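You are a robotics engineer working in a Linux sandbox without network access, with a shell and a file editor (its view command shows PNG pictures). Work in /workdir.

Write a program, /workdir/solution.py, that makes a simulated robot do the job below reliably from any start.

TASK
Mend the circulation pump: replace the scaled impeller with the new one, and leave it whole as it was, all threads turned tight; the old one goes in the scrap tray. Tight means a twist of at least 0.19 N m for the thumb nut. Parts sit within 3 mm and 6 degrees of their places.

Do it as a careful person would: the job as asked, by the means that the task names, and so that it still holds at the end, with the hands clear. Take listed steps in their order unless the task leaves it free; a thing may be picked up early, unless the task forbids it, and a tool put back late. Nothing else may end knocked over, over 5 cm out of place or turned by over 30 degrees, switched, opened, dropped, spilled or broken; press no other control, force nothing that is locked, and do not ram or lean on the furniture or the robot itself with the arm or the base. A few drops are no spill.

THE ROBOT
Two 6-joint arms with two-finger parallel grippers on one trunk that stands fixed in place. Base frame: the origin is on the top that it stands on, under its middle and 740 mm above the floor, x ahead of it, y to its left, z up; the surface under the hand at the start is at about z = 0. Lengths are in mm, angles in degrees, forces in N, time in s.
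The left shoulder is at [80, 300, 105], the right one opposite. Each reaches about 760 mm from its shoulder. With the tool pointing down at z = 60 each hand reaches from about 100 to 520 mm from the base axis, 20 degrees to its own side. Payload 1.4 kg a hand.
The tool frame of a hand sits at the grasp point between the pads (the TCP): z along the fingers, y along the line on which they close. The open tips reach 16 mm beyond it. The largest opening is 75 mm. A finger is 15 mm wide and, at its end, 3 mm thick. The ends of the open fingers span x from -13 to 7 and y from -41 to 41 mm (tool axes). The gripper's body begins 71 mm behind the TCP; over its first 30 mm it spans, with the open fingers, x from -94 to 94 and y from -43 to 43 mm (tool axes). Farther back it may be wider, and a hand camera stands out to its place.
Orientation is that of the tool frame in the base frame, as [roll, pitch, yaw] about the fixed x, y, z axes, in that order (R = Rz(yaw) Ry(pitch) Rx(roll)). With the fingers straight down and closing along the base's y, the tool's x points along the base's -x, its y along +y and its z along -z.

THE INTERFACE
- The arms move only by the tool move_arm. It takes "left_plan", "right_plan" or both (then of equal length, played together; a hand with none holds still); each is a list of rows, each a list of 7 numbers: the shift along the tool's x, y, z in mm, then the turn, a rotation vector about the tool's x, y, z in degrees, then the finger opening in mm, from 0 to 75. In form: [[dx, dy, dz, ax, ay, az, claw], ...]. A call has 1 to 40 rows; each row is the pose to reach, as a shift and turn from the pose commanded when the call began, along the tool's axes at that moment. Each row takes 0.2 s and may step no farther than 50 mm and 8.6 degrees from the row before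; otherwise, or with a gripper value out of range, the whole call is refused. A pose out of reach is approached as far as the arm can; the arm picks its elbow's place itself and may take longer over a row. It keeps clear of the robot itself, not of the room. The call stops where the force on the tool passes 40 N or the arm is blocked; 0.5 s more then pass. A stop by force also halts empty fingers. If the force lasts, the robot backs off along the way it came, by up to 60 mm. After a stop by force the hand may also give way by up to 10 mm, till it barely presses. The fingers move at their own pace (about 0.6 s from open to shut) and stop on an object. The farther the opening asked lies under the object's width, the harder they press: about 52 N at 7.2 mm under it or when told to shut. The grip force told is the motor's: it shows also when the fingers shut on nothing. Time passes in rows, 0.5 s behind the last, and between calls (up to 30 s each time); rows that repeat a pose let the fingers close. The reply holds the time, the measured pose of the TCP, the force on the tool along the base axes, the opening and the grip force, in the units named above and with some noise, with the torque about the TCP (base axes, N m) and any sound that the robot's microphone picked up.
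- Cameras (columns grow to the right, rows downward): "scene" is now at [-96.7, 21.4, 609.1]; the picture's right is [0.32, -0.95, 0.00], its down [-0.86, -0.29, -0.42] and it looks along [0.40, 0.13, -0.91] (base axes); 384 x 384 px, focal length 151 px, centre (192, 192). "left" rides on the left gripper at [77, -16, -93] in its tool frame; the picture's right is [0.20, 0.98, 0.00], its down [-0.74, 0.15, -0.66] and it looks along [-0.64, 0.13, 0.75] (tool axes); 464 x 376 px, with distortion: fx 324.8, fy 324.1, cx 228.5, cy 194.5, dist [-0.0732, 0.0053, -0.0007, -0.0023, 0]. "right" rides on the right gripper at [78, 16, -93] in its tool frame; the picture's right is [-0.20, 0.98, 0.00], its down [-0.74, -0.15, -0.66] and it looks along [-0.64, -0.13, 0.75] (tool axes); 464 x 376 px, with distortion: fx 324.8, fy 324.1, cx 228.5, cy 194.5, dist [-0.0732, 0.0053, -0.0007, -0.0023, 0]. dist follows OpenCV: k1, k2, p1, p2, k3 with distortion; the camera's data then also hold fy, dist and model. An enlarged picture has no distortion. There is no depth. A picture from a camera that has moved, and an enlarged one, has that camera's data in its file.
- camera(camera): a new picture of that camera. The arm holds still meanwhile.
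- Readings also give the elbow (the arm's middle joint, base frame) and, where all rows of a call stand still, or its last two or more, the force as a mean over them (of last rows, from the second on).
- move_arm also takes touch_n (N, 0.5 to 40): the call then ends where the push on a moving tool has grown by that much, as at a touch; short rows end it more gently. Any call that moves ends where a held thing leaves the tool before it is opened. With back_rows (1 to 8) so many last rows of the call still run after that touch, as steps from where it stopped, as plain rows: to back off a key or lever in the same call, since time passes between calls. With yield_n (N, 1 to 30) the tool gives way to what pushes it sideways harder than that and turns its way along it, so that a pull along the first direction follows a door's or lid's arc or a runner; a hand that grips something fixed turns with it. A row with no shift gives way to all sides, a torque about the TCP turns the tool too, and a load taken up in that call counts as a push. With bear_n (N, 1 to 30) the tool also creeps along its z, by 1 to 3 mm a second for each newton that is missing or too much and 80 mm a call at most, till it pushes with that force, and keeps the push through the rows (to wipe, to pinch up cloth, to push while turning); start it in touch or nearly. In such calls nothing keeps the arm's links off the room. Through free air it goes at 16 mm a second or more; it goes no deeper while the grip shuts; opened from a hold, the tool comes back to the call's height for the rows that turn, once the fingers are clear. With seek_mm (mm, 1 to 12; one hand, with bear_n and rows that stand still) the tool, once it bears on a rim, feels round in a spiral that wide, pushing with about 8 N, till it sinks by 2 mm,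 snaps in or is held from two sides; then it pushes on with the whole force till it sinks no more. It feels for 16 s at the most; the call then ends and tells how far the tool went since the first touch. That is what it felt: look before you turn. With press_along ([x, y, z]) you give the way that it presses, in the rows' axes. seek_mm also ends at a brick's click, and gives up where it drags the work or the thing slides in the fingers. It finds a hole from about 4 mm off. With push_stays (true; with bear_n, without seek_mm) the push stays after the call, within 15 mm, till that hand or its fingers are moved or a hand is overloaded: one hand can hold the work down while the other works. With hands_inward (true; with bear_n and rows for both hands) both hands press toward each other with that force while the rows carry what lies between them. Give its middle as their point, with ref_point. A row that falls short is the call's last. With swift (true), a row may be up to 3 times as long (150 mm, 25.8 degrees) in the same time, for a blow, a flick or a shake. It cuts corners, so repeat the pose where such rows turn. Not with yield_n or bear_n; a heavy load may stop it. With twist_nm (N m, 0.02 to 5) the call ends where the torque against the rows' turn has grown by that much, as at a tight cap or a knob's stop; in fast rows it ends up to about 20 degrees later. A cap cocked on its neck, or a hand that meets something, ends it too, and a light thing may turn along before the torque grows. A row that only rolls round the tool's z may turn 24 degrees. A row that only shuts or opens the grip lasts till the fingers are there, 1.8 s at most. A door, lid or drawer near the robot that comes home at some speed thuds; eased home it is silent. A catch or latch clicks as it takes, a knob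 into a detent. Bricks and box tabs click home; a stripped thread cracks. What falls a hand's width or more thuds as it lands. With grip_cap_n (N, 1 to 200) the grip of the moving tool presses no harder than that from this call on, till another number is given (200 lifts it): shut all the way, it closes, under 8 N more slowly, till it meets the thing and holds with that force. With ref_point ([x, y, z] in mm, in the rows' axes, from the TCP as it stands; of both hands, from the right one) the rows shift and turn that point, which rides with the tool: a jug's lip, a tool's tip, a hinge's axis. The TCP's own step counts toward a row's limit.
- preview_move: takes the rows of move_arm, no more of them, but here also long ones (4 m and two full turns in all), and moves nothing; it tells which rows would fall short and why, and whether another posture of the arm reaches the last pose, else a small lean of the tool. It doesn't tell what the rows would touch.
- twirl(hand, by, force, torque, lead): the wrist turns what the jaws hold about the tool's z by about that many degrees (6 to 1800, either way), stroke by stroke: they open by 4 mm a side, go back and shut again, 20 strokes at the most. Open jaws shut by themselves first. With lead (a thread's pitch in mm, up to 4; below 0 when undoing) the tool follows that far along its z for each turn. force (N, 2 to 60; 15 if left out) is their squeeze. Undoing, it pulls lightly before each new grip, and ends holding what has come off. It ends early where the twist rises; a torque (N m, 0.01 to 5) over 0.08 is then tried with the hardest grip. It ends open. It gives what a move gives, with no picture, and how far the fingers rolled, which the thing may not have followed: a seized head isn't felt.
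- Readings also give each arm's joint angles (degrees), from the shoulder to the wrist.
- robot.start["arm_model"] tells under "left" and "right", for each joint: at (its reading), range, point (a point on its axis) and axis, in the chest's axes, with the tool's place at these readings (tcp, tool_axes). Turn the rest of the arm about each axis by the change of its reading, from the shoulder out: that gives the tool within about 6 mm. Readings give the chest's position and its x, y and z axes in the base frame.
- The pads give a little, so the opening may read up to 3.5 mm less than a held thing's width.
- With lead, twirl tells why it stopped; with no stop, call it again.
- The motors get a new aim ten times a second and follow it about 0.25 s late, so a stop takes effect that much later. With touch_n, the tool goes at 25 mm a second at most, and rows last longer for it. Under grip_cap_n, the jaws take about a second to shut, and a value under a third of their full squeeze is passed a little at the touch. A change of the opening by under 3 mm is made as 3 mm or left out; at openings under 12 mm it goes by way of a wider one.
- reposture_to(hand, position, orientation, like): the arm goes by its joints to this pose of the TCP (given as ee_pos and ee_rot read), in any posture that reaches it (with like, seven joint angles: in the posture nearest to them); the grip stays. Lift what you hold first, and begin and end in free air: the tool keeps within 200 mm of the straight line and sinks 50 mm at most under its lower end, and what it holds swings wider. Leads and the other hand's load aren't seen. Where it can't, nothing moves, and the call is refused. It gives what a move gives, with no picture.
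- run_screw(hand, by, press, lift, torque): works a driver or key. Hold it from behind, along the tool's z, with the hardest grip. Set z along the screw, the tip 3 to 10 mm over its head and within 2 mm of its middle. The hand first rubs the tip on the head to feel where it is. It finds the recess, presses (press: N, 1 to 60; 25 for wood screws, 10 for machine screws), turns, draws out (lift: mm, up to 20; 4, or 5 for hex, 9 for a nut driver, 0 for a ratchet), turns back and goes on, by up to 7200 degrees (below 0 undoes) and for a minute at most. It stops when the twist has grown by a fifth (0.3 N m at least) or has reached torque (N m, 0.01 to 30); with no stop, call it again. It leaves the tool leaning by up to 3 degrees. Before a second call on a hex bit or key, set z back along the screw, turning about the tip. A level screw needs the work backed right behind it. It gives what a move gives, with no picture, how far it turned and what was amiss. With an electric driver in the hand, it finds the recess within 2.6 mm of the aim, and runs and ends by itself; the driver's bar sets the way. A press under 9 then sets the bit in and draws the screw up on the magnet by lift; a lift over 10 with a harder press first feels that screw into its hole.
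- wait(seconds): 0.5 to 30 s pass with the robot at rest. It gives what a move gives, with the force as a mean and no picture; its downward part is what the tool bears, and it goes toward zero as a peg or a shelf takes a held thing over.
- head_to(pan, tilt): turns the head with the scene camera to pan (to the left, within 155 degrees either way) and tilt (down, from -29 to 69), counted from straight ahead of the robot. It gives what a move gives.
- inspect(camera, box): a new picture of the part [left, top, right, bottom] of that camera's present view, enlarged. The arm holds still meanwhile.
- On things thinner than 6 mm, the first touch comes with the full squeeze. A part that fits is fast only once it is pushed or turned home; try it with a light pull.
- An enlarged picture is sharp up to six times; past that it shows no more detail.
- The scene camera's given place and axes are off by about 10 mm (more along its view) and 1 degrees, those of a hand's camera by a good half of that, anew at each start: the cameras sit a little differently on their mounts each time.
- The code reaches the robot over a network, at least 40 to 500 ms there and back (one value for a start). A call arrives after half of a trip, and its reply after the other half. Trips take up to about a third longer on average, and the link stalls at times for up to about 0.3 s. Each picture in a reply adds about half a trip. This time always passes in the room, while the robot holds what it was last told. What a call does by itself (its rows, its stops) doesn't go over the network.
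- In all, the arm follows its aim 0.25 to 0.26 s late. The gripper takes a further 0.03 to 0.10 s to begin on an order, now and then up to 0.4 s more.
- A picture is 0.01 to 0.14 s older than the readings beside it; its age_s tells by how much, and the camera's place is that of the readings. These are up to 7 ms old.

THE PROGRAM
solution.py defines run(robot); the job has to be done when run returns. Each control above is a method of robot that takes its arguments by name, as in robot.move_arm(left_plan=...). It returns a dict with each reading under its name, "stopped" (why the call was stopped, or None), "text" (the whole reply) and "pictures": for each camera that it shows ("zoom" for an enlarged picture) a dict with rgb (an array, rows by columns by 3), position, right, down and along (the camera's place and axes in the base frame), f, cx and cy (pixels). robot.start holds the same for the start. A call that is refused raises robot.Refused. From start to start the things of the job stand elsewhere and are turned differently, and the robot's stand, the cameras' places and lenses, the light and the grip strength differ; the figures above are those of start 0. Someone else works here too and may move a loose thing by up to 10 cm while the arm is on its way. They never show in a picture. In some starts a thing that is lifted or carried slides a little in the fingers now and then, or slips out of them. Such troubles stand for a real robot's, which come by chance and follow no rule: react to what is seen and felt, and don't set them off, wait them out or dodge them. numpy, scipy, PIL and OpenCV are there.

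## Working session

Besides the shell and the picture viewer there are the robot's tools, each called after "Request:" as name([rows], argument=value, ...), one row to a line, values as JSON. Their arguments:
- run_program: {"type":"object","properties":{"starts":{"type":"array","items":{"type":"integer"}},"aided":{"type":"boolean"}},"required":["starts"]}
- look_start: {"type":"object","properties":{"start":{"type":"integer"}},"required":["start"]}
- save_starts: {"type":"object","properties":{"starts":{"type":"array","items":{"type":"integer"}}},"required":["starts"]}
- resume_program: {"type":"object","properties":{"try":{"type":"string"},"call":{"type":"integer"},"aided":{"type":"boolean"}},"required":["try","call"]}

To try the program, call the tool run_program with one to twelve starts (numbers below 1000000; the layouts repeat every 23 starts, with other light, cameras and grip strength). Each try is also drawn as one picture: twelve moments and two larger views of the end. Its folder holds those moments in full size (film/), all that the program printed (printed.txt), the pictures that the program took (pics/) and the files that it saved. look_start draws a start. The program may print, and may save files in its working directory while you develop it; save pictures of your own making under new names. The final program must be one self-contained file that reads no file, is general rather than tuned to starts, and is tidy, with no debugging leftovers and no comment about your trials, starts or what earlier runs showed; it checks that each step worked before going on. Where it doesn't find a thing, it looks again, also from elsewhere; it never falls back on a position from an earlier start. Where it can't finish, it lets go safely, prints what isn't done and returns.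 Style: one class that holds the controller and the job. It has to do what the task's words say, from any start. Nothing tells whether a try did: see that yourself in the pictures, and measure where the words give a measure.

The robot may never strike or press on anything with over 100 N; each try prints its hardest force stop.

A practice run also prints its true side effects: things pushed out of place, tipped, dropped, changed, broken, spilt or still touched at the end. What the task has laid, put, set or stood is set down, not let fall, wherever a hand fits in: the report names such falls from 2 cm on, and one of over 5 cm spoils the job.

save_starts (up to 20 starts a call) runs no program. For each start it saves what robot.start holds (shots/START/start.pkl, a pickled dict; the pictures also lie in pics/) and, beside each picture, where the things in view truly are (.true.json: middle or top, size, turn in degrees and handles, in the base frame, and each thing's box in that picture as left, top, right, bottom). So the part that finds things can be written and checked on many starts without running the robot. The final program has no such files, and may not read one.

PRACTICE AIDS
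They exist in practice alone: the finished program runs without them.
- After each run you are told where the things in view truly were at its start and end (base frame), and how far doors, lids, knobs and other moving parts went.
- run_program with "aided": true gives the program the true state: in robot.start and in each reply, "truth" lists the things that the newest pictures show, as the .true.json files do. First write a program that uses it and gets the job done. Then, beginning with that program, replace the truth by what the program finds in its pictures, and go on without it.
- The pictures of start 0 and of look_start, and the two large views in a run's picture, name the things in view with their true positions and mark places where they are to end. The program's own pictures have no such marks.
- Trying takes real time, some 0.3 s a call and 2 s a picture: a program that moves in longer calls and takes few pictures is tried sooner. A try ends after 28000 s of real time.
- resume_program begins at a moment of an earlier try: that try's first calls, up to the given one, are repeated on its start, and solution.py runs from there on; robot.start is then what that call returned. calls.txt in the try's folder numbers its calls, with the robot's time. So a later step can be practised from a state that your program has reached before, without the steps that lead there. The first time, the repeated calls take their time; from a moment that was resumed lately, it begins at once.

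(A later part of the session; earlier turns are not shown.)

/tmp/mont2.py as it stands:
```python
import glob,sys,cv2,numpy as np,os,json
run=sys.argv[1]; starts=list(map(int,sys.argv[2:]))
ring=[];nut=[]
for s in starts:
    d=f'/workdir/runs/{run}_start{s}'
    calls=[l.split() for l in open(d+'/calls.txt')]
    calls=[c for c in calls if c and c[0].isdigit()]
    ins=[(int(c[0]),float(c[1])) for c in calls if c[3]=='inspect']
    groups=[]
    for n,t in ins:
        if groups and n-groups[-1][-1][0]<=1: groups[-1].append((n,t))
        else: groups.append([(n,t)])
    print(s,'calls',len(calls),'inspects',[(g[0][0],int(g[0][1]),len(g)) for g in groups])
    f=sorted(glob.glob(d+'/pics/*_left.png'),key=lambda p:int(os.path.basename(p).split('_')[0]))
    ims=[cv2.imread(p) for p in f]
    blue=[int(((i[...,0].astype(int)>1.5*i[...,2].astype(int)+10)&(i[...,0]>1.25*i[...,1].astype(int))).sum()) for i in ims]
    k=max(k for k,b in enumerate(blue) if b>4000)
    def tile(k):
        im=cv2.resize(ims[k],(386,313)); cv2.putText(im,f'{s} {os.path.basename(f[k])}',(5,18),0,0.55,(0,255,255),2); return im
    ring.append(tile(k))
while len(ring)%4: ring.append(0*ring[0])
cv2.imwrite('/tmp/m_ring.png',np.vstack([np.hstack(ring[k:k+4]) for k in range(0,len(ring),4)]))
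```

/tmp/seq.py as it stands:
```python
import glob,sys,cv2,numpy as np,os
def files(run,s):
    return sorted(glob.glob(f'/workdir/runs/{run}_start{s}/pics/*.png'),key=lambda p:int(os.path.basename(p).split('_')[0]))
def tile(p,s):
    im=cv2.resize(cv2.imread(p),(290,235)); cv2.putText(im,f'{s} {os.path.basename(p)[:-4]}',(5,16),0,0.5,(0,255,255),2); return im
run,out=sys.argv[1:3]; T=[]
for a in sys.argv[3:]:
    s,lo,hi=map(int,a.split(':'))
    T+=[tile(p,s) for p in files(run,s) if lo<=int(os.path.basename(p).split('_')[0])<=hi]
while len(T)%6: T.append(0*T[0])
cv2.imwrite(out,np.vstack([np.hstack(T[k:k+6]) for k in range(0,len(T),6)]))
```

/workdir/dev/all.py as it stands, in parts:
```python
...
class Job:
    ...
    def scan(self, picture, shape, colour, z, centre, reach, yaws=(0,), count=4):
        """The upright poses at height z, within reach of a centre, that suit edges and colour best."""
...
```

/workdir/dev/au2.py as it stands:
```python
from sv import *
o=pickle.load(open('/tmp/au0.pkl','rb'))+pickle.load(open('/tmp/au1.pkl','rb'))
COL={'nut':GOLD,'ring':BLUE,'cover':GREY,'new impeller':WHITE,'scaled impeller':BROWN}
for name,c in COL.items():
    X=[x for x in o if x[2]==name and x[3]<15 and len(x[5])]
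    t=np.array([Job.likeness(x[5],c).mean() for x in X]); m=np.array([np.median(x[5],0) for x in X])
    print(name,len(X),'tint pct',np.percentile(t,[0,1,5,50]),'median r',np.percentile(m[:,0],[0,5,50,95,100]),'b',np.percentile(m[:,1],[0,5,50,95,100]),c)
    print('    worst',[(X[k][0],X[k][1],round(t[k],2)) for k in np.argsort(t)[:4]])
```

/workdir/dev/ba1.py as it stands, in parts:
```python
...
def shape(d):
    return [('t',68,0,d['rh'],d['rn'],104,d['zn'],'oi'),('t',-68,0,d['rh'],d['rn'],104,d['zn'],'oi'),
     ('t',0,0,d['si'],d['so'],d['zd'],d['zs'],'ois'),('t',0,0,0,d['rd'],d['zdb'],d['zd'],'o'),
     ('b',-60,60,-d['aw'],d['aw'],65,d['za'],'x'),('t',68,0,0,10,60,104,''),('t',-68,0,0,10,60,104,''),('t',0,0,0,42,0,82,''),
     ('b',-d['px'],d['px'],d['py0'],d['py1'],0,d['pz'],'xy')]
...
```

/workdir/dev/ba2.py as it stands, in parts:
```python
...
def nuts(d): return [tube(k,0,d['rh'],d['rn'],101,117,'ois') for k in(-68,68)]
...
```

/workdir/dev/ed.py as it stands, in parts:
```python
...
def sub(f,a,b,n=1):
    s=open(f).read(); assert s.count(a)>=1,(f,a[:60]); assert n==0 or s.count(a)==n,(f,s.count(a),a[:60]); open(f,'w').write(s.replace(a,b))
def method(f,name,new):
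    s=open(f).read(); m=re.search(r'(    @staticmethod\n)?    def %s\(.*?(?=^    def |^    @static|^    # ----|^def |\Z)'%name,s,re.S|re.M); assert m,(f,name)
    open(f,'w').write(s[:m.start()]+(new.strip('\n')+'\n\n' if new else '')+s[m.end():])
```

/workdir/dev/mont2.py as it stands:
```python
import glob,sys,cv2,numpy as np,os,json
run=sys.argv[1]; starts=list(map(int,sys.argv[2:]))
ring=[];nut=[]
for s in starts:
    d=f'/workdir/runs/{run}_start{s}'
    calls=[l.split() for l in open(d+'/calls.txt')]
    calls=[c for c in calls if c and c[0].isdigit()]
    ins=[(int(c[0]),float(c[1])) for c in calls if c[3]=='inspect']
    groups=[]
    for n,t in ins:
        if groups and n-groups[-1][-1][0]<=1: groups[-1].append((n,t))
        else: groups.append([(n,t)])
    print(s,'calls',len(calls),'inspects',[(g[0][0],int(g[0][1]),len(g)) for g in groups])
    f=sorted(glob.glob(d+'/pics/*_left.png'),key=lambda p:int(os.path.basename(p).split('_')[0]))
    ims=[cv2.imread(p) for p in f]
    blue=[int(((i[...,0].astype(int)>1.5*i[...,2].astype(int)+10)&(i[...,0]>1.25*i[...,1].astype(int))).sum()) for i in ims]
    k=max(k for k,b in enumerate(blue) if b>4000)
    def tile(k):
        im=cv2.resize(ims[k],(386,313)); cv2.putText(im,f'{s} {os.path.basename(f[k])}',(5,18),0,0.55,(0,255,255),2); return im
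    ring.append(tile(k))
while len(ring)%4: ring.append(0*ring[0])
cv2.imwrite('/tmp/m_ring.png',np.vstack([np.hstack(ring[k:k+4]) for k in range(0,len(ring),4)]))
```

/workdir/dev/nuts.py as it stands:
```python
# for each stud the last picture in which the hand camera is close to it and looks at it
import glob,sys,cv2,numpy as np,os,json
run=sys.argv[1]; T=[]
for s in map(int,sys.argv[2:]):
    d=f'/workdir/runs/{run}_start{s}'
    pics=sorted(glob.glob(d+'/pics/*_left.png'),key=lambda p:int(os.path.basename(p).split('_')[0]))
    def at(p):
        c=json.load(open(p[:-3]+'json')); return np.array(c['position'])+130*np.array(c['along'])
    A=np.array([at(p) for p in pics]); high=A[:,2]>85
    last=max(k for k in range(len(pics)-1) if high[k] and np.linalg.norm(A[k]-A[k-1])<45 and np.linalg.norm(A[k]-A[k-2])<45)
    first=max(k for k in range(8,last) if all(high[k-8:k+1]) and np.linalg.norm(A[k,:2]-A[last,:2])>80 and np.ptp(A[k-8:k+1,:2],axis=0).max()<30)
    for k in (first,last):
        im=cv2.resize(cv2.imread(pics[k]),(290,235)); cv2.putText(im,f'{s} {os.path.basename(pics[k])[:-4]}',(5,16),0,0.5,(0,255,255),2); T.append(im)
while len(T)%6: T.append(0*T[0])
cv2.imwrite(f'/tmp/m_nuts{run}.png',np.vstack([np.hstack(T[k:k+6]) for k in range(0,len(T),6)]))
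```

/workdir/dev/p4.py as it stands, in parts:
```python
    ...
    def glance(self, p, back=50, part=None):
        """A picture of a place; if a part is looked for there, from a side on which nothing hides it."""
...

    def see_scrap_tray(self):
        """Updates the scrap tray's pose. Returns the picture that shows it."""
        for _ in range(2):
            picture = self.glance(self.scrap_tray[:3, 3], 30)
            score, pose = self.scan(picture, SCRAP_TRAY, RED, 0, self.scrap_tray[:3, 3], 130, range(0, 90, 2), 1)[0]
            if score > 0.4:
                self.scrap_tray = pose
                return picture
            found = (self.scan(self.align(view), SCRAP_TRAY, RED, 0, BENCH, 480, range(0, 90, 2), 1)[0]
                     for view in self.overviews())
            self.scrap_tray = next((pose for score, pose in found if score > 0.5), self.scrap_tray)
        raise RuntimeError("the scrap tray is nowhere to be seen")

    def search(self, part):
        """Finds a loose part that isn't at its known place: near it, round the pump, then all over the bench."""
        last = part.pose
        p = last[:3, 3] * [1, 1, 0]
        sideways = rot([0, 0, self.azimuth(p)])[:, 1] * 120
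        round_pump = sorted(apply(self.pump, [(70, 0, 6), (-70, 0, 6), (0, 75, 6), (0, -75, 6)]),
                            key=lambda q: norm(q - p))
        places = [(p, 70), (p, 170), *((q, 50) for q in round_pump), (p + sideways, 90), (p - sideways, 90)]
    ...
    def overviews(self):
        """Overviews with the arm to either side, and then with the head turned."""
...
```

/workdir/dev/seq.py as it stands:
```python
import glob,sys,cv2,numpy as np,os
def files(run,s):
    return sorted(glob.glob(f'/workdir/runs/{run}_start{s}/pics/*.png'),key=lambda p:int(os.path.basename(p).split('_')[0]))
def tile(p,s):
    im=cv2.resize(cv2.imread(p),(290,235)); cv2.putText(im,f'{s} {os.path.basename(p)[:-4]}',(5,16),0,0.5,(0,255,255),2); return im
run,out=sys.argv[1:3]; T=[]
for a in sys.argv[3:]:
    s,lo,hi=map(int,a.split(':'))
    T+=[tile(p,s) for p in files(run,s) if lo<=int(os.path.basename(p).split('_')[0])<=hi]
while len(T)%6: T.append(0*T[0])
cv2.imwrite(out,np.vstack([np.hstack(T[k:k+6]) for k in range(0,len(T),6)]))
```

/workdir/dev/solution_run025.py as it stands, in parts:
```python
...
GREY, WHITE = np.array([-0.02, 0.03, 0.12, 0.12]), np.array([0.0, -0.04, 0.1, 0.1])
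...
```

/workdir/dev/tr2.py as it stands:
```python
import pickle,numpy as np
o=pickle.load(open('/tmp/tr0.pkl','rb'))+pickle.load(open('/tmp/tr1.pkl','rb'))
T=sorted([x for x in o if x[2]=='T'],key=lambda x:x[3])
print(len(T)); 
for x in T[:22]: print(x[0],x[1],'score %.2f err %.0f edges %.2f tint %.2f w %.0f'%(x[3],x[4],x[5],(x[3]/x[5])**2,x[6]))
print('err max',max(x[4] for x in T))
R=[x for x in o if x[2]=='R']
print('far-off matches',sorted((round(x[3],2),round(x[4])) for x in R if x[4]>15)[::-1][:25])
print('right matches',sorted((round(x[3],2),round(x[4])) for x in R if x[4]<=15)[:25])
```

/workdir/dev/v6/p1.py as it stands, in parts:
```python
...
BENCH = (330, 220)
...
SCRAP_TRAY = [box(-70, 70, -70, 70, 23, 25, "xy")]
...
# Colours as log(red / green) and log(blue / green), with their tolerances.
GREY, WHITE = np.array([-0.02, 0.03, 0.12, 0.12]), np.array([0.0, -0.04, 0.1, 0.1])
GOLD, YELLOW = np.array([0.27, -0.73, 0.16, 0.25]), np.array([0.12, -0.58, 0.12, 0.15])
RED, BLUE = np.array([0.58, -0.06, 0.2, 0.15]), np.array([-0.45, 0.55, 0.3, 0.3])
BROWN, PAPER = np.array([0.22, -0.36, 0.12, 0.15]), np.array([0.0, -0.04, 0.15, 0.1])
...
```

View /tmp/a.png

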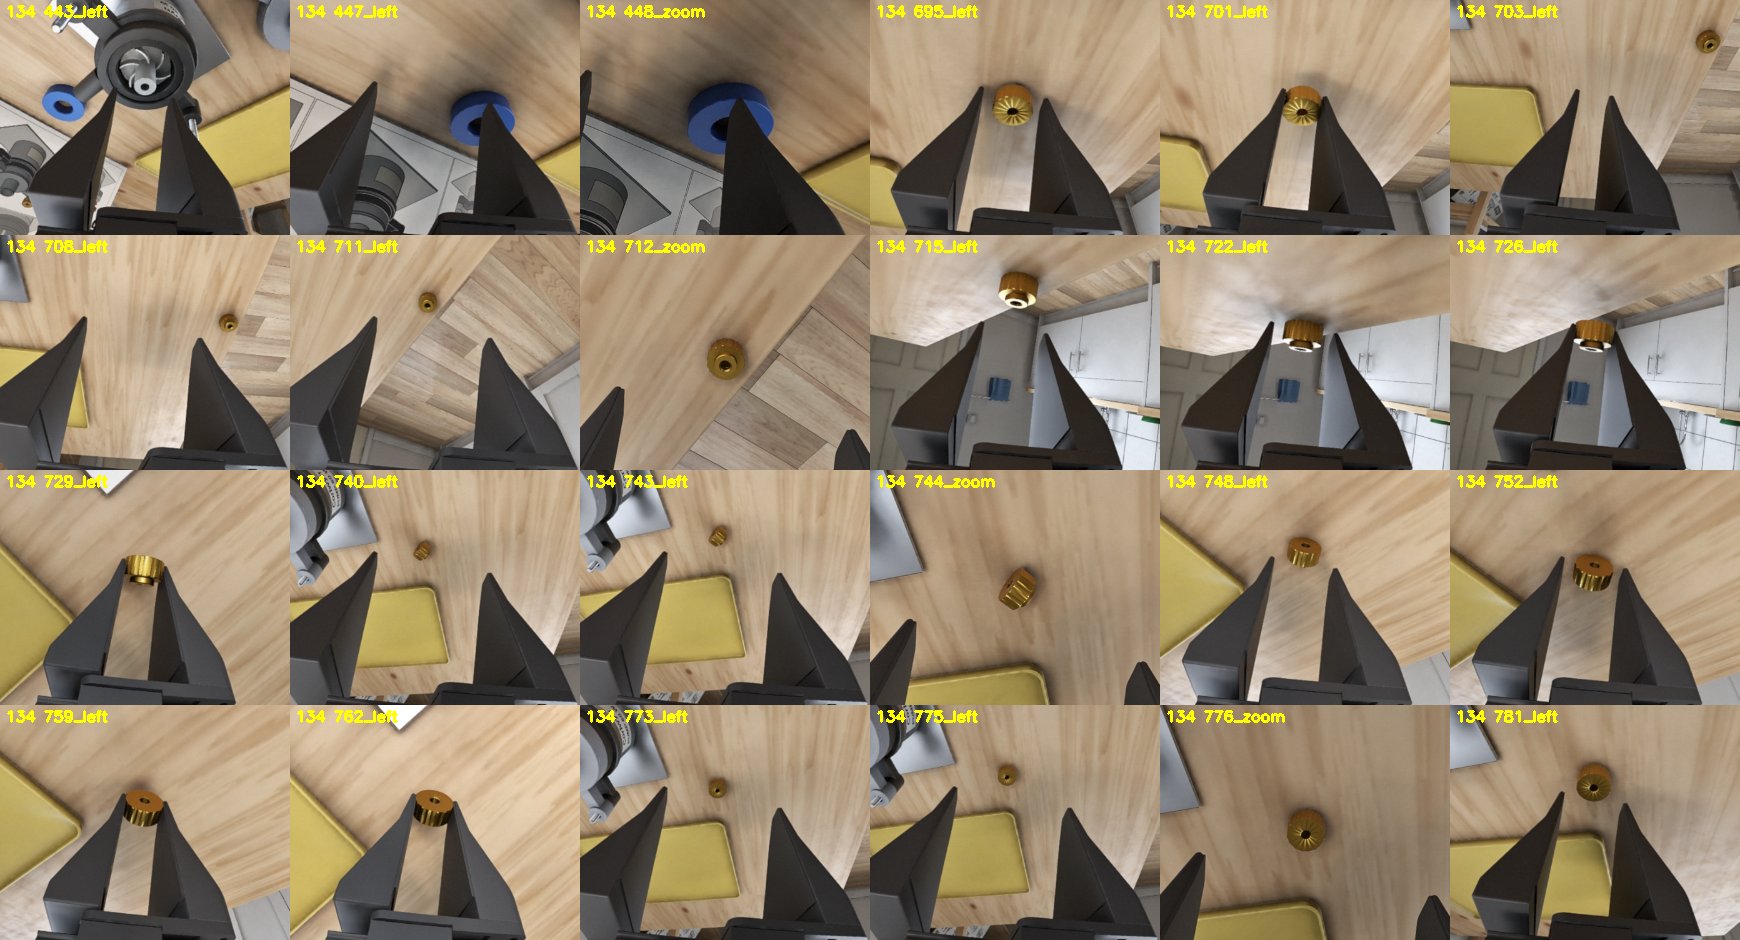

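View /tmp/b.png

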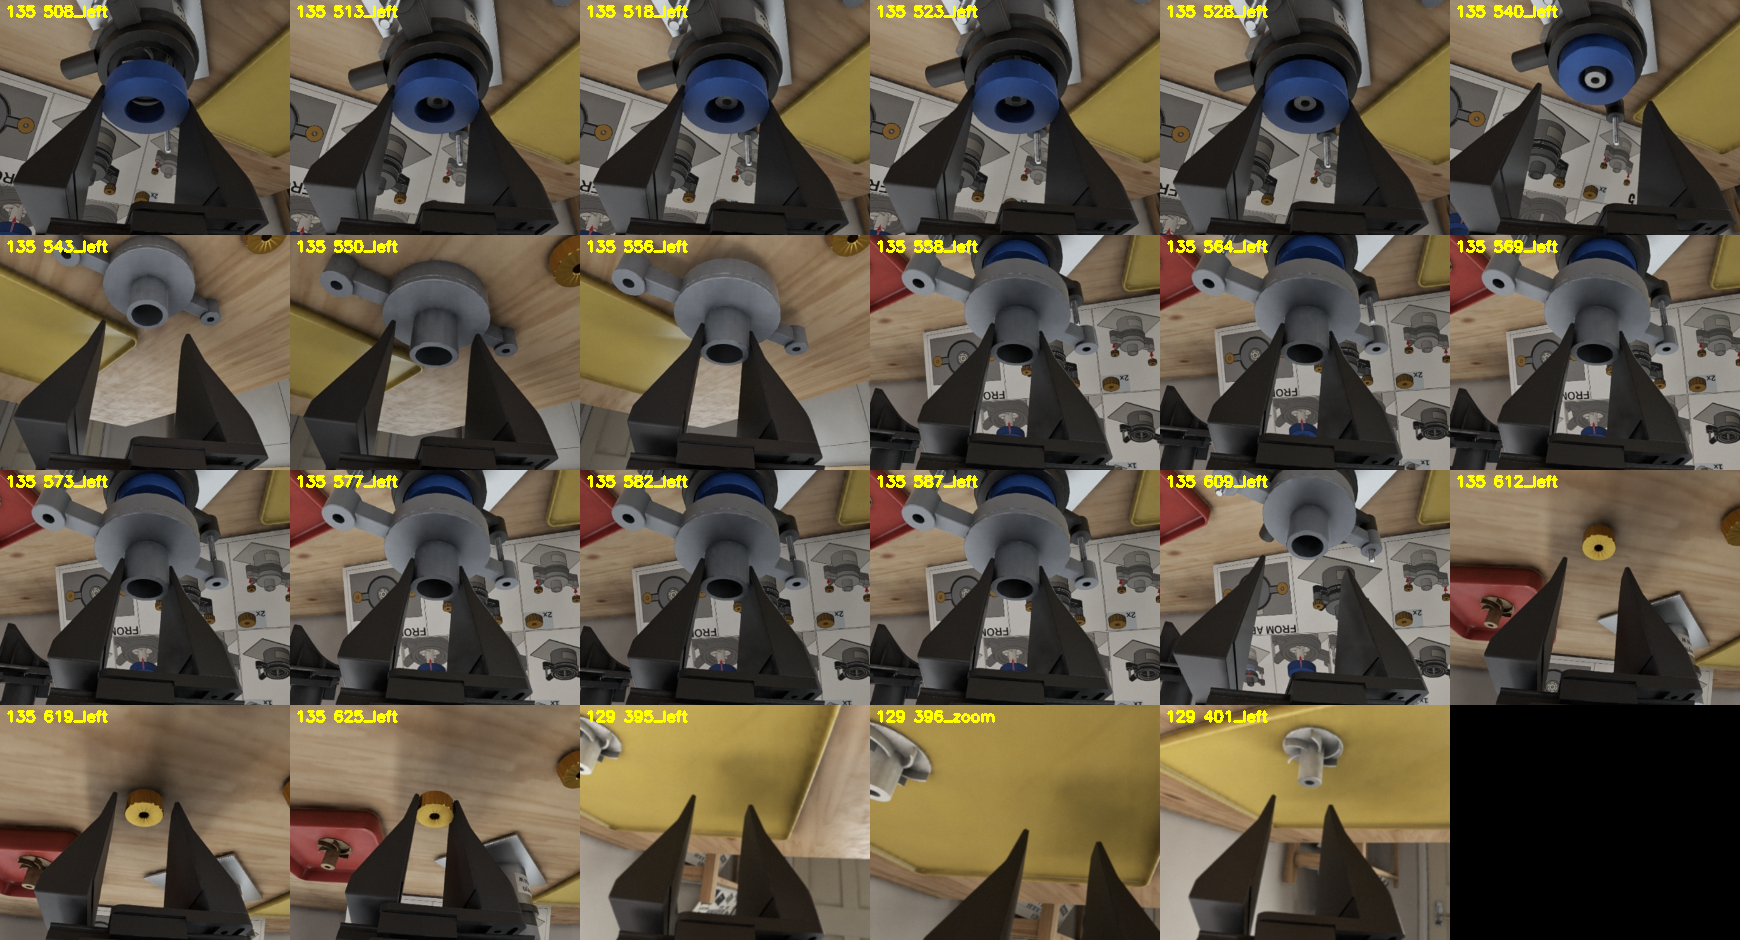

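```bash
cd /workdir/dev; export OMP_NUM_THREADS=1; mkdir -p v7 && cp p?.py v7/ && python - <<'EOF'
from ed import *
sub('p1.py','RED, BLUE = np.array([0.58, -0.06, 0.2, 0.15])','RED, BLUE = np.array([0.66, -0.08, 0.25, 0.16])')
sub('p1.py','np.array([0.0, -0.04, 0.1, 0.1])','np.array([0.02, -0.05, 0.12, 0.12])')
method('p4.py','see_scrap_tray','''
    def see_scrap_tray(self):
        """Updates the scrap tray's pose, by the hand camera or else by overviews. Returns a hand picture of it."""
        for surveyed in (False, True):
            picture = self.glance(self.scrap_tray[:3, 3], 30)
            score, pose = self.scan(picture, SCRAP_TRAY, RED, 0, self.scrap_tray[:3, 3], 130, range(0, 90, 2), 1)[0]
            if score > 0.3:
                self.scrap_tray = pose
            if score > 0.3 or surveyed:
                return picture
            self.find_scrap_tray()

    def find_scrap_tray(self):
        for picture in map(self.align, self.overviews()):
            score, pose = self.scan(picture, SCRAP_TRAY, RED, 0, BENCH, 480, range(0, 90, 2), 1)[0]
            if score > 0.5:
                self.scrap_tray = pose
                return
        raise RuntimeError("the scrap tray is nowhere to be seen")
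''')
EOF
python tr3.py | head -12; python au2.py | grep -A1 "new imp"; (timeout 500 python tr1.py 0 & timeout 500 python tr1.py 1; wait); python tr2.py | sed -n '1,6p;24,30p'
```

```text
345 -6 score 0.40 edges 0.55 tint 0.52 [ 412. -249.] -0.0
345 -3 score 0.43 edges 0.62 tint 0.48 [ 392. -235.] 6.000000000000001
345 0 score 0.45 edges 0.62 tint 0.52 [ 380. -219.] 4.0
345 3 score 0.47 edges 0.70 tint 0.44 [ 364. -211.] 6.000000000000001
345 6 score 0.48 edges 0.73 tint 0.44 [ 354. -195.] 6.000000000000001
chroma lit [ 0.76 -0.2 ] shade [ 0.8  -0.18]
352 -6 score 0.39 edges 0.55 tint 0.50 [ 404. -245.] 4.0
352 -3 score 0.42 edges 0.61 tint 0.48 [ 394. -233.] 6.000000000000001
352 0 score 0.45 edges 0.62 tint 0.52 [ 380. -217.] 2.0
352 3 score 0.48 edges 0.74 tint 0.41 [ 368. -209.] 6.000000000000001
352 6 score 0.47 edges 0.71 tint 0.43 [ 354. -193.] 6.000000000000001
chroma lit [ 0.76 -0.2 ] shade [ 0.85 -0.17]
new impeller 136 tint pct [0.44 0.51 0.68 0.91] median r [-0.07 -0.05  0.02  0.1   0.14] b [-0.13 -0.11 -0.05  0.    0.03] [ 0.02 -0.05  0.12  0.12]
    worst [('022_start65', 359, np.float64(0.44)), ('022_start60', 322, np.float64(0.5)), ('022_start65', 351, np.float64(0.53)), ('022_start65', 47, np.float64(0.54))]
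154
019_start1 301 score 0.40 err 14 edges 0.58 tint 0.48 w 15
019_start1 300 score 0.41 err 14 edges 0.58 tint 0.49 w 15
022_start52 337 score 0.45 err 2 edges 0.65 tint 0.48 w 15
022_start52 338 score 0.45 err 3 edges 0.66 tint 0.48 w 15
019_start6 323 score 0.47 err 6 edges 0.64 tint 0.53 w 15
err max 25.298221281347036
far-off matches [(0.86, 16), (0.33, 17), (0.24, 17), (0.2, 98), (0.2, 95), (0.18, 369), (0.18, 117), (0.18, 99), (0.18, 87), (0.17, 129), (0.16, 145), (0.16, 124), (0.16, 116), (0.16, 101), (0.16, 64), (0.15, 401), (0.15, 398), (0.15, 368), (0.15, 368), (0.15, 136), (0.15, 136), (0.15, 128), (0.15, 123), (0.15, 84), (0.14, 397)]
right matches [(0.12, 10), (0.14, 2), (0.19, 6), (0.39, 4), (0.44, 4), (0.51, 3), (0.51, 5), (0.54, 6), (0.56, 3), (0.57, 1), (0.63, 2), (0.71, 6), (0.73, 2), (0.73, 3)]
```

```bash
cd /workdir/dev; python final.py && python -m py_compile ../solution.py && diff solution_run025.py ../solution.py
```

```text
unused: []
dups: {'misses', 'sample'}
1632 lines; longest 120 over 130: 0
144c144
< GREY, WHITE = np.array([-0.02, 0.03, 0.12, 0.12]), np.array([0.0, -0.04, 0.1, 0.1])
---
> GREY, WHITE = np.array([-0.02, 0.03, 0.12, 0.12]), np.array([0.02, -0.05, 0.12, 0.12])
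146c146
< RED, BLUE = np.array([0.58, -0.06, 0.2, 0.15]), np.array([-0.45, 0.55, 0.3, 0.3])
---
> RED, BLUE = np.array([0.66, -0.08, 0.25, 0.16]), np.array([-0.45, 0.55, 0.3, 0.3])
920,921c920,921
<         """Updates the scrap tray's pose. Returns the picture that shows it."""
<         for _ in range(2):
---
>         """Updates the scrap tray's pose, by the hand camera or else by overviews. Returns a hand picture of it."""
>         for surveyed in (False, True):
924c924
<             if score > 0.4:
---
>             if score > 0.3:
925a926
>             if score > 0.3 or surveyed:
927,929c928,935
<             found = (self.scan(self.align(view), SCRAP_TRAY, RED, 0, BENCH, 480, range(0, 90, 2), 1)[0]
<                      for view in self.overviews())
<             self.scrap_tray = next((pose for score, pose in found if score > 0.5), self.scrap_tray)
---
>             self.find_scrap_tray()
> 
>     def find_scrap_tray(self):
>         for picture in map(self.align, self.overviews()):
>             score, pose = self.scan(picture, SCRAP_TRAY, RED, 0, BENCH, 480, range(0, 90, 2), 1)[0]
>             if score > 0.5:
>                 self.scrap_tray = pose
>                 return
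```

Request:
run_program(starts=[130,136,137,138,139,140,141,142,143,144,145,146], aided=false)

```text
start 130: the program ran to its end; ended at 1112 s after 750 calls; force stops 0; side effects: none; picture: runs/027_start130/film.png
truly, at the start (base frame, mm): pump motor middle [332.0, 82.0, 57.0], turned -121.0 degrees; new impeller middle [273.0, 318.0, 18.0], turned -87.0 degrees; pump cover middle [328.0, 84.0, 105.0], turned -121.0 degrees; thumb nut middle [293.0, 26.0, 109.0], turned -121.0 degrees; scrap top [370.0, -191.0, 4.0], turned -86.0 degrees; parts tray middle [360.0, 382.0, 6.0], turned -87.0 degrees; scrap tray middle [370.0, -191.0, 13.0], turned -86.0 degrees; leaflet middle [635.0, 50.0, 133.0], turned -90.0 degrees
truly, at the end (base frame, mm): pump motor middle [330.0, 83.0, 57.0], turned -121.0 degrees; pump cover middle [326.0, 86.0, 105.0], turned -121.0 degrees; thumb nut middle [361.0, 144.0, 109.0], turned 143.0 degrees; thumb nut middle [291.0, 27.0, 109.0], turned 141.0 degrees; scaled impeller middle [347.0, -170.0, 18.0], turned -138.0 degrees; scrap top [370.0, -191.0, 4.0], turned -86.0 degrees; scrap tray middle [370.0, -191.0, 13.0], turned -86.0 degrees; parts tray middle [360.0, 382.0, 6.0], turned -87.0 degrees; leaflet middle [635.0, 50.0, 133.0], turned -90.0 degrees

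start 136: the program ran to its end; ended at 1206 s after 706 calls; force stops 0; side effects: none; picture: runs/027_start136/film.png
truly, at the start (base frame, mm): pump motor middle [390.0, 160.0, 57.0], turned -126.0 degrees; new impeller middle [476.0, 376.0, 18.0], turned -116.0 degrees; pump cover middle [386.0, 163.0, 105.0], turned -126.0 degrees; thumb nut middle [427.0, 218.0, 109.0], turned -126.0 degrees; thumb nut middle [346.0, 109.0, 109.0], turned -126.0 degrees; scrap top [244.0, -18.0, 4.0], turned -165.0 degrees; parts tray middle [583.0, 390.0, 6.0], turned -116.0 degrees; scrap tray middle [244.0, -18.0, 13.0], turned -165.0 degrees; leaflet middle [590.0, -25.0, 133.0], turned -135.0 degrees
truly, at the end (base frame, mm): pump motor middle [389.0, 161.0, 57.0], turned -127.0 degrees; new impeller middle [385.0, 163.0, 82.0], turned -154.0 degrees; pump cover middle [385.0, 164.0, 105.0], turned -127.0 degrees; thumb nut middle [344.0, 109.0, 109.0], turned 104.0 degrees; scaled impeller middle [245.0, -16.0, 18.0], turned -164.0 degrees; scrap top [244.0, -18.0, 4.0], turned -165.0 degrees; scrap tray middle [244.0, -18.0, 13.0], turned -165.0 degrees; leaflet middle [590.0, -25.0, 133.0], turned -135.0 degrees

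start 137: the program ran to its end; ended at 989 s after 776 calls; force stops 0; side effects: none; picture: runs/027_start137/film.png
truly, at the start (base frame, mm): pump motor middle [370.0, 240.0, 57.0], turned 172.0 degrees; guide ring middle [370.0, 245.0, 88.0], turned 172.0 degrees; pump cover middle [370.0, 245.0, 105.0], turned 172.0 degrees; thumb nut middle [438.0, 235.0, 109.0], turned 172.0 degrees; thumb nut middle [303.0, 255.0, 109.0], turned 172.0 degrees; scaled impeller middle [370.0, 245.0, 82.0], turned 172.0 degrees; scrap top [296.0, 13.0, 4.0], turned -115.0 degrees; scrap tray middle [296.0, 13.0, 13.0], turned -115.0 degrees; parts tray middle [646.0, 431.0, 6.0], turned -136.0 degrees; leaflet middle [626.0, 11.0, 133.0], turned -135.0 degrees
truly, at the end (base frame, mm): pump motor middle [370.0, 240.0, 57.0], turned 172.0 degrees; new impeller middle [371.0, 245.0, 82.0], turned -138.0 degrees; pump cover middle [370.0, 246.0, 105.0], turned 172.0 degrees; thumb nut middle [438.0, 235.0, 109.0], turned 12.0 degrees; thumb nut middle [303.0, 255.0, 109.0], turned 69.0 degrees; scaled impeller middle [295.0, 12.0, 18.0], turned 130.0 degrees; scrap top [296.0, 13.0, 4.0], turned -115.0 degrees; scrap tray middle [296.0, 13.0, 13.0], turned -115.0 degrees; leaflet middle [626.0, 11.0, 133.0], turned -135.0 degrees

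start 138: the program ran to its end; ended at 1144 s after 738 calls; force stops 0; side effects: none; picture: runs/027_start138/film.png
truly, at the start (base frame, mm): pump motor middle [293.0, 203.0, 57.0], turned -136.0 degrees; new impeller middle [437.0, 347.0, 18.0], turned -122.0 degrees; pump cover middle [290.0, 207.0, 105.0], turned -136.0 degrees; thumb nut middle [338.0, 254.0, 109.0], turned -136.0 degrees; thumb nut middle [241.0, 159.0, 109.0], turned -136.0 degrees; scrap top [222.0, -49.0, 4.0], turned -98.0 degrees; parts tray middle [545.0, 351.0, 6.0], turned -122.0 degrees; leaflet middle [520.0, -95.0, 133.0], turned -135.0 degrees; scrap tray middle [222.0, -49.0, 13.0], turned -98.0 degrees
truly, at the end (base frame, mm): pump motor middle [293.0, 203.0, 57.0], turned -135.0 degrees; pump cover middle [289.0, 207.0, 105.0], turned -135.0 degrees; thumb nut middle [337.0, 255.0, 109.0], turned 97.0 degrees; thumb nut middle [241.0, 158.0, 109.0], turned -124.0 degrees; scaled impeller middle [222.0, -50.0, 18.0], turned -177.0 degrees; scrap top [222.0, -49.0, 4.0], turned -98.0 degrees; leaflet middle [520.0, -95.0, 133.0], turned -135.0 degrees; scrap tray middle [222.0, -49.0, 13.0], turned -98.0 degrees; parts tray middle [545.0, 351.0, 6.0], turned -122.0 degrees

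start 139: the program ran to its end; ended at 1088 s after 749 calls; force stops 0; side effects: none; picture: runs/027_start139/film.png
truly, at the start (base frame, mm): pump motor middle [378.0, 119.0, 57.0], turned -115.0 degrees; new impeller middle [500.0, 359.0, 18.0], turned -133.0 degrees; pump cover middle [373.0, 121.0, 105.0], turned -115.0 degrees; thumb nut middle [402.0, 183.0, 109.0], turned -115.0 degrees; scrap top [215.0, -67.0, 4.0], turned -155.0 degrees; parts tray middle [607.0, 342.0, 6.0], turned -133.0 degrees; leaflet middle [499.0, -105.0, 133.0], turned -133.0 degrees; scrap tray middle [215.0, -67.0, 13.0], turned -155.0 degrees
truly, at the end (base frame, mm): pump motor middle [377.0, 120.0, 57.0], turned -115.0 degrees; new impeller middle [372.0, 122.0, 82.0], turned -169.0 degrees; pump cover middle [373.0, 122.0, 105.0], turned -115.0 degrees; thumb nut middle [343.0, 60.0, 109.0], turned 115.0 degrees; scaled impeller middle [214.0, -67.0, 18.0], turned -155.0 degrees; scrap top [215.0, -67.0, 4.0], turned -155.0 degrees; leaflet middle [499.0, -105.0, 133.0], turned -133.0 degrees; scrap tray middle [215.0, -67.0, 13.0], turned -155.0 degrees

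start 140: the program ran to its end; ended at 1700 s after 972 calls; force stops 0; side effects: none; picture: runs/027_start140/film.png
truly, at the start (base frame, mm): pump motor middle [282.0, 84.0, 57.0], turned -139.0 degrees; new impeller middle [432.0, 337.0, 18.0], turned -135.0 degrees; pump cover middle [279.0, 88.0, 105.0], turned -139.0 degrees; thumb nut middle [331.0, 132.0, 109.0], turned -139.0 degrees; thumb nut middle [227.0, 44.0, 109.0], turned -139.0 degrees; scrap top [167.0, -79.0, 4.0], turned -133.0 degrees; parts tray middle [538.0, 315.0, 6.0], turned -135.0 degrees; scrap tray middle [167.0, -79.0, 13.0], turned -133.0 degrees; leaflet middle [520.0, -95.0, 133.0], turned -135.0 degrees
truly, at the end (base frame, mm): pump motor middle [282.0, 85.0, 57.0], turned -139.0 degrees; pump cover middle [278.0, 88.0, 105.0], turned -140.0 degrees; thumb nut middle [330.0, 133.0, 109.0], turned 86.0 degrees; thumb nut middle [227.0, 44.0, 109.0], turned -44.0 degrees; scaled impeller middle [167.0, -79.0, 18.0], turned -171.0 degrees; scrap top [167.0, -79.0, 4.0], turned -133.0 degrees; leaflet middle [520.0, -95.0, 133.0], turned -135.0 degrees; scrap tray middle [167.0, -79.0, 13.0], turned -133.0 degrees; parts tray middle [538.0, 315.0, 6.0], turned -135.0 degrees

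start 141: the program ran to its end; ended at 1081 s after 818 calls; force stops 0; side effects: none; picture: runs/027_start141/film.png
truly, at the start (base frame, mm): pump motor middle [387.0, 246.0, 57.0], turned 167.0 degrees; new impeller middle [478.0, 432.0, 18.0], turned -135.0 degrees; pump cover middle [389.0, 251.0, 105.0], turned 167.0 degrees; thumb nut middle [322.0, 267.0, 109.0], turned 167.0 degrees; scrap top [192.0, 21.0, 4.0], turned -137.0 degrees; scrap tray middle [192.0, 21.0, 13.0], turned -137.0 degrees; leaflet middle [555.0, 11.0, 133.0], turned -135.0 degrees
truly, at the end (base frame, mm): pump motor middle [388.0, 246.0, 57.0], turned 167.0 degrees; pump cover middle [388.0, 251.0, 105.0], turned 167.0 degrees; thumb nut middle [322.0, 266.0, 109.0], turned -8.0 degrees; scaled impeller middle [193.0, 20.0, 18.0], turned 109.0 degrees; scrap top [190.0, 20.0, 4.0], turned -138.0 degrees; scrap tray middle [190.0, 20.0, 13.0], turned -138.0 degrees; leaflet middle [555.0, 11.0, 133.0], turned -135.0 degrees; parts tray middle [584.0, 412.0, 6.0], turned -135.0 degrees

start 142: the program ran to its end; ended at 812 s after 593 calls; force stops 0; side effects: none; picture: runs/027_start142/film.png
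truly, at the start (base frame, mm): pump motor middle [297.0, 275.0, 57.0], turned -136.0 degrees; new impeller middle [450.0, 411.0, 18.0], turned -133.0 degrees; pump cover middle [293.0, 278.0, 105.0], turned -136.0 degrees; thumb nut middle [342.0, 325.0, 109.0], turned -136.0 degrees; thumb nut middle [244.0, 231.0, 109.0], turned -136.0 degrees; scrap top [183.0, 67.0, 4.0], turned -44.0 degrees; parts tray middle [556.0, 393.0, 6.0], turned -133.0 degrees; scrap tray middle [183.0, 67.0, 13.0], turned -44.0 degrees; leaflet middle [520.0, -25.0, 133.0], turned -135.0 degrees
truly, at the end (base frame, mm): pump motor middle [297.0, 274.0, 57.0], turned -135.0 degrees; pump cover middle [293.0, 278.0, 105.0], turned -135.0 degrees; thumb nut middle [465.0, 82.0, 13.0], turned 112.0 degrees; thumb nut middle [245.0, 230.0, 109.0], turned -165.0 degrees; scaled impeller middle [180.0, 66.0, 18.0], turned 167.0 degrees; scrap top [183.0, 67.0, 4.0], turned -44.0 degrees; leaflet middle [520.0, -25.0, 133.0], turned -135.0 degrees; parts tray middle [556.0, 393.0, 6.0], turned -133.0 degrees; scrap tray middle [183.0, 67.0, 13.0], turned -44.0 degrees
Stopped: the thumb nut is out of the hand's reach. Not done: tightening a thumb nut, checking the scrap tray.

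start 143: the program ran to its end; ended at 990 s after 729 calls; force stops 0; side effects: none; picture: runs/027_start143/film.png
truly, at the start (base frame, mm): pump motor middle [331.0, 176.0, 57.0], turned -166.0 degrees; new impeller middle [468.0, 423.0, 18.0], turned -134.0 degrees; pump cover middle [330.0, 181.0, 105.0], turned -166.0 degrees; thumb nut middle [396.0, 197.0, 109.0], turned -166.0 degrees; thumb nut middle [264.0, 164.0, 109.0], turned -166.0 degrees; scrap top [166.0, -19.0, 4.0], turned -131.0 degrees; parts tray middle [575.0, 402.0, 6.0], turned -134.0 degrees; leaflet middle [520.0, -25.0, 133.0], turned -135.0 degrees; scrap tray middle [166.0, -19.0, 13.0], turned -131.0 degrees
truly, at the end (base frame, mm): pump motor middle [331.0, 175.0, 57.0], turned -165.0 degrees; new impeller middle [330.0, 180.0, 82.0], turned -176.0 degrees; pump cover middle [330.0, 181.0, 105.0], turned -165.0 degrees; thumb nut middle [264.0, 163.0, 109.0], turned -148.0 degrees; scaled impeller middle [166.0, -18.0, 18.0], turned 148.0 degrees; scrap top [166.0, -19.0, 4.0], turned -131.0 degrees; leaflet middle [520.0, -25.0, 133.0], turned -135.0 degrees; scrap tray middle [166.0, -19.0, 13.0], turned -131.0 degrees; parts tray middle [575.0, 402.0, 6.0], turned -134.0 degrees

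start 144: the program ran to its end; ended at 987 s after 773 calls; force stops 0; side effects: none; picture: runs/027_start144/film.png
truly, at the start (base frame, mm): pump motor middle [426.0, 143.0, 57.0], turned -121.0 degrees; new impeller middle [479.0, 375.0, 18.0], turned -125.0 degrees; pump cover middle [422.0, 145.0, 105.0], turned -121.0 degrees; thumb nut middle [457.0, 203.0, 109.0], turned -121.0 degrees; thumb nut middle [387.0, 87.0, 109.0], turned -121.0 degrees; scrap top [237.0, 2.0, 4.0], turned -174.0 degrees; parts tray middle [587.0, 372.0, 6.0], turned -125.0 degrees; scrap tray middle [237.0, 2.0, 13.0], turned -174.0 degrees; leaflet middle [555.0, -60.0, 133.0], turned -135.0 degrees
truly, at the end (base frame, mm): pump motor middle [426.0, 142.0, 57.0], turned -121.0 degrees; new impeller middle [421.0, 145.0, 82.0], turned -157.0 degrees; pump cover middle [421.0, 145.0, 105.0], turned -121.0 degrees; thumb nut middle [456.0, 203.0, 109.0], turned 85.0 degrees; thumb nut middle [386.0, 87.0, 109.0], turned 113.0 degrees; scaled impeller middle [238.0, 3.0, 18.0], turned -156.0 degrees; scrap top [237.0, 2.0, 4.0], turned -174.0 degrees; scrap tray middle [237.0, 2.0, 13.0], turned -174.0 degrees; leaflet middle [555.0, -60.0, 133.0], turned -135.0 degrees

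start 145: the program ran to its end; ended at 1090 s after 719 calls; force stops 0; side effects: none; picture: runs/027_start145/film.png
truly, at the start (base frame, mm): pump motor middle [287.0, 265.0, 57.0], turned -73.0 degrees; new impeller middle [123.0, 503.0, 18.0], turned -84.0 degrees; pump cover middle [282.0, 264.0, 105.0], turned -74.0 degrees; thumb nut middle [302.0, 199.0, 109.0], turned -73.0 degrees; scrap top [220.0, 69.0, 4.0], turned -90.0 degrees; leaflet middle [485.0, 300.0, 133.0], turned -90.0 degrees; scrap tray middle [220.0, 69.0, 13.0], turned -90.0 degrees; parts tray middle [206.0, 573.0, 6.0], turned -84.0 degrees
truly, at the end (base frame, mm): pump motor middle [287.0, 265.0, 57.0], turned -73.0 degrees; new impeller middle [282.0, 264.0, 82.0], turned -169.0 degrees; pump cover middle [282.0, 264.0, 105.0], turned -73.0 degrees; thumb nut middle [301.0, 199.0, 109.0], turned -135.0 degrees; scaled impeller middle [219.0, 68.0, 18.0], turned -120.0 degrees; scrap top [220.0, 69.0, 4.0], turned -90.0 degrees; parts tray middle [206.0, 573.0, 6.0], turned -84.0 degrees; leaflet middle [485.0, 300.0, 133.0], turned -90.0 degrees; scrap tray middle [220.0, 69.0, 13.0], turned -90.0 degrees

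start 146: the program ran to its end; ended at 909 s after 701 calls; force stops 0; side effects: none; picture: runs/027_start146/film.png
truly, at the start (base frame, mm): pump motor middle [298.0, 202.0, 57.0], turned -161.0 degrees; new impeller middle [455.0, 422.0, 18.0], turned -128.0 degrees; pump cover middle [297.0, 206.0, 105.0], turned -161.0 degrees; thumb nut middle [361.0, 228.0, 109.0], turned -161.0 degrees; thumb nut middle [232.0, 184.0, 109.0], turned -161.0 degrees; scrap top [179.0, 4.0, 4.0], turned -141.0 degrees; parts tray middle [563.0, 414.0, 6.0], turned -128.0 degrees; leaflet middle [520.0, -25.0, 133.0], turned -135.0 degrees; scrap tray middle [179.0, 4.0, 13.0], turned -141.0 degrees
truly, at the end (base frame, mm): pump motor middle [297.0, 202.0, 57.0], turned -161.0 degrees; new impeller middle [296.0, 207.0, 82.0], turned -166.0 degrees; pump cover middle [296.0, 206.0, 105.0], turned -160.0 degrees; thumb nut middle [231.0, 184.0, 109.0], turned 71.0 degrees; scaled impeller middle [177.0, 11.0, 18.0], turned 152.0 degrees; scrap top [179.0, 4.0, 4.0], turned -141.0 degrees; leaflet middle [520.0, -25.0, 133.0], turned -135.0 degrees; scrap tray middle [179.0, 4.0, 13.0], turned -141.0 degrees; parts tray middle [563.0, 414.0, 6.0], turned -128.0 degrees
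```

```bash
cd /workdir; cp solution.py dev/solution_run027.py; mkdir -p dev/v8; cp dev/p?.py dev/v8/; python dev/mont2.py 027 130 136 137 138 139 140 141 142 143 144 145 146; ls runs/027_start142/pics | grep png | sort -n | tail -50 | tr '\n' ' '
```

```text
130 calls 750 inspects [(3, 5, 3), (25, 79, 1), (443, 661, 1)]
136 calls 706 inspects [(3, 5, 6), (28, 88, 1)]
137 calls 776 inspects [(3, 4, 8), (14, 14, 8), (42, 93, 1)]
138 calls 738 inspects [(3, 5, 3), (25, 80, 1), (617, 938, 1)]
139 calls 749 inspects [(3, 5, 6), (28, 80, 1)]
140 calls 972 inspects [(3, 6, 6), (28, 90, 1), (210, 418, 6), (218, 430, 1), (435, 787, 1), (480, 855, 1), (663, 1132, 1), (697, 1194, 1), (837, 1445, 1)]
141 calls 818 inspects [(3, 3, 6), (28, 73, 1), (507, 647, 1), (542, 694, 1), (584, 748, 1)]
142 calls 593 inspects [(3, 4, 6), (28, 75, 1), (203, 336, 1)]
143 calls 729 inspects [(3, 4, 6), (28, 75, 1)]
144 calls 773 inspects [(3, 4, 6), (28, 73, 1)]
145 calls 719 inspects [(3, 5, 6), (28, 83, 1)]
146 calls 701 inspects [(3, 4, 6), (28, 73, 1)]
320_left.png 335_left.png 337_left.png 339_left.png 343_left.png 356_left.png 359_left.png 363_left.png 372_left.png 379_left.png 381_left.png 386_left.png 391_left.png 426_left.png 430_left.png 436_left.png 443_left.png 446_left.png 452_left.png 455_left.png 465_left.png 468_left.png 472_left.png 477_left.png 479_left.png 484_left.png 489_left.png 494_left.png 499_left.png 517_left.png 521_left.png 527_left.png 534_left.png 537_left.png 541_left.png 546_left.png 568_left.png 570_left.png 577_left.png 585_left.png 589_left.png 593_left.png 598_left.png 602_left.png 606_left.png 610_left.png 614_left.png 619_left.png 623_left.png 637_left.png 
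```

View /workdir/runs/027_start142/film.png

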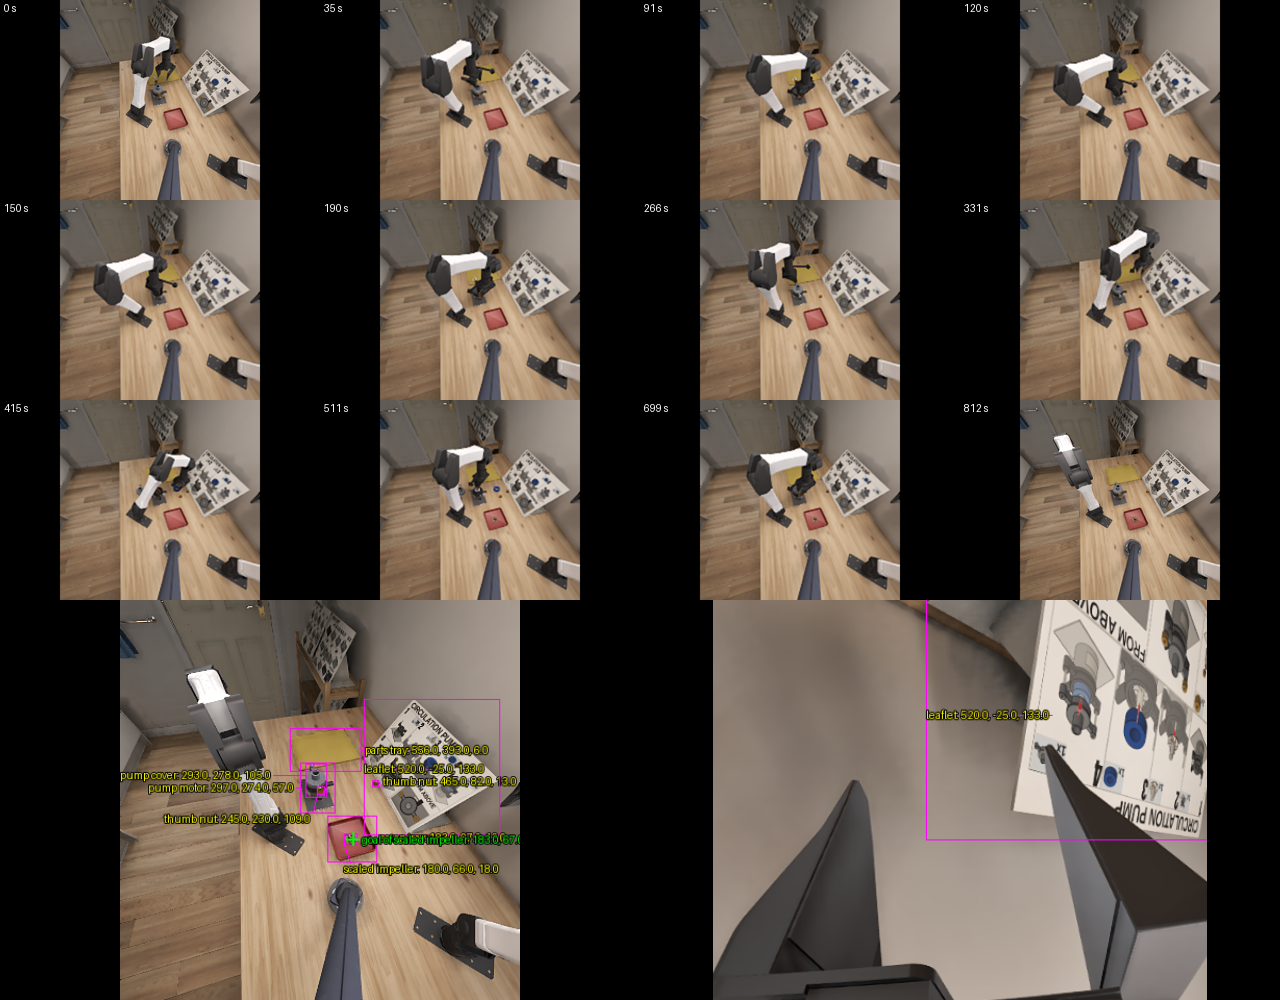

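```bash
cd /workdir; python dev/seq.py 027 /tmp/a.png 142:198:240; python - <<'EOF'
import cv2,glob,numpy as np
f=sorted(glob.glob('/workdir/runs/027_start142/pics/*_zoom.png'),key=lambda p:int(p.split('/')[-1].split('_')[0]))[-1]
print(f); z=cv2.imread(f); print(z.shape)
a=cv2.imread('/tmp/a.png'); z=cv2.resize(z,(696,564)); pad=np.zeros((564,a.shape[1],3),np.uint8); pad[:,:696]=z
cv2.imwrite('/tmp/a.png',np.vstack([a,pad]))
EOF
```

```text
/workdir/runs/027_start142/pics/234_zoom.png
(380, 464, 3)
```

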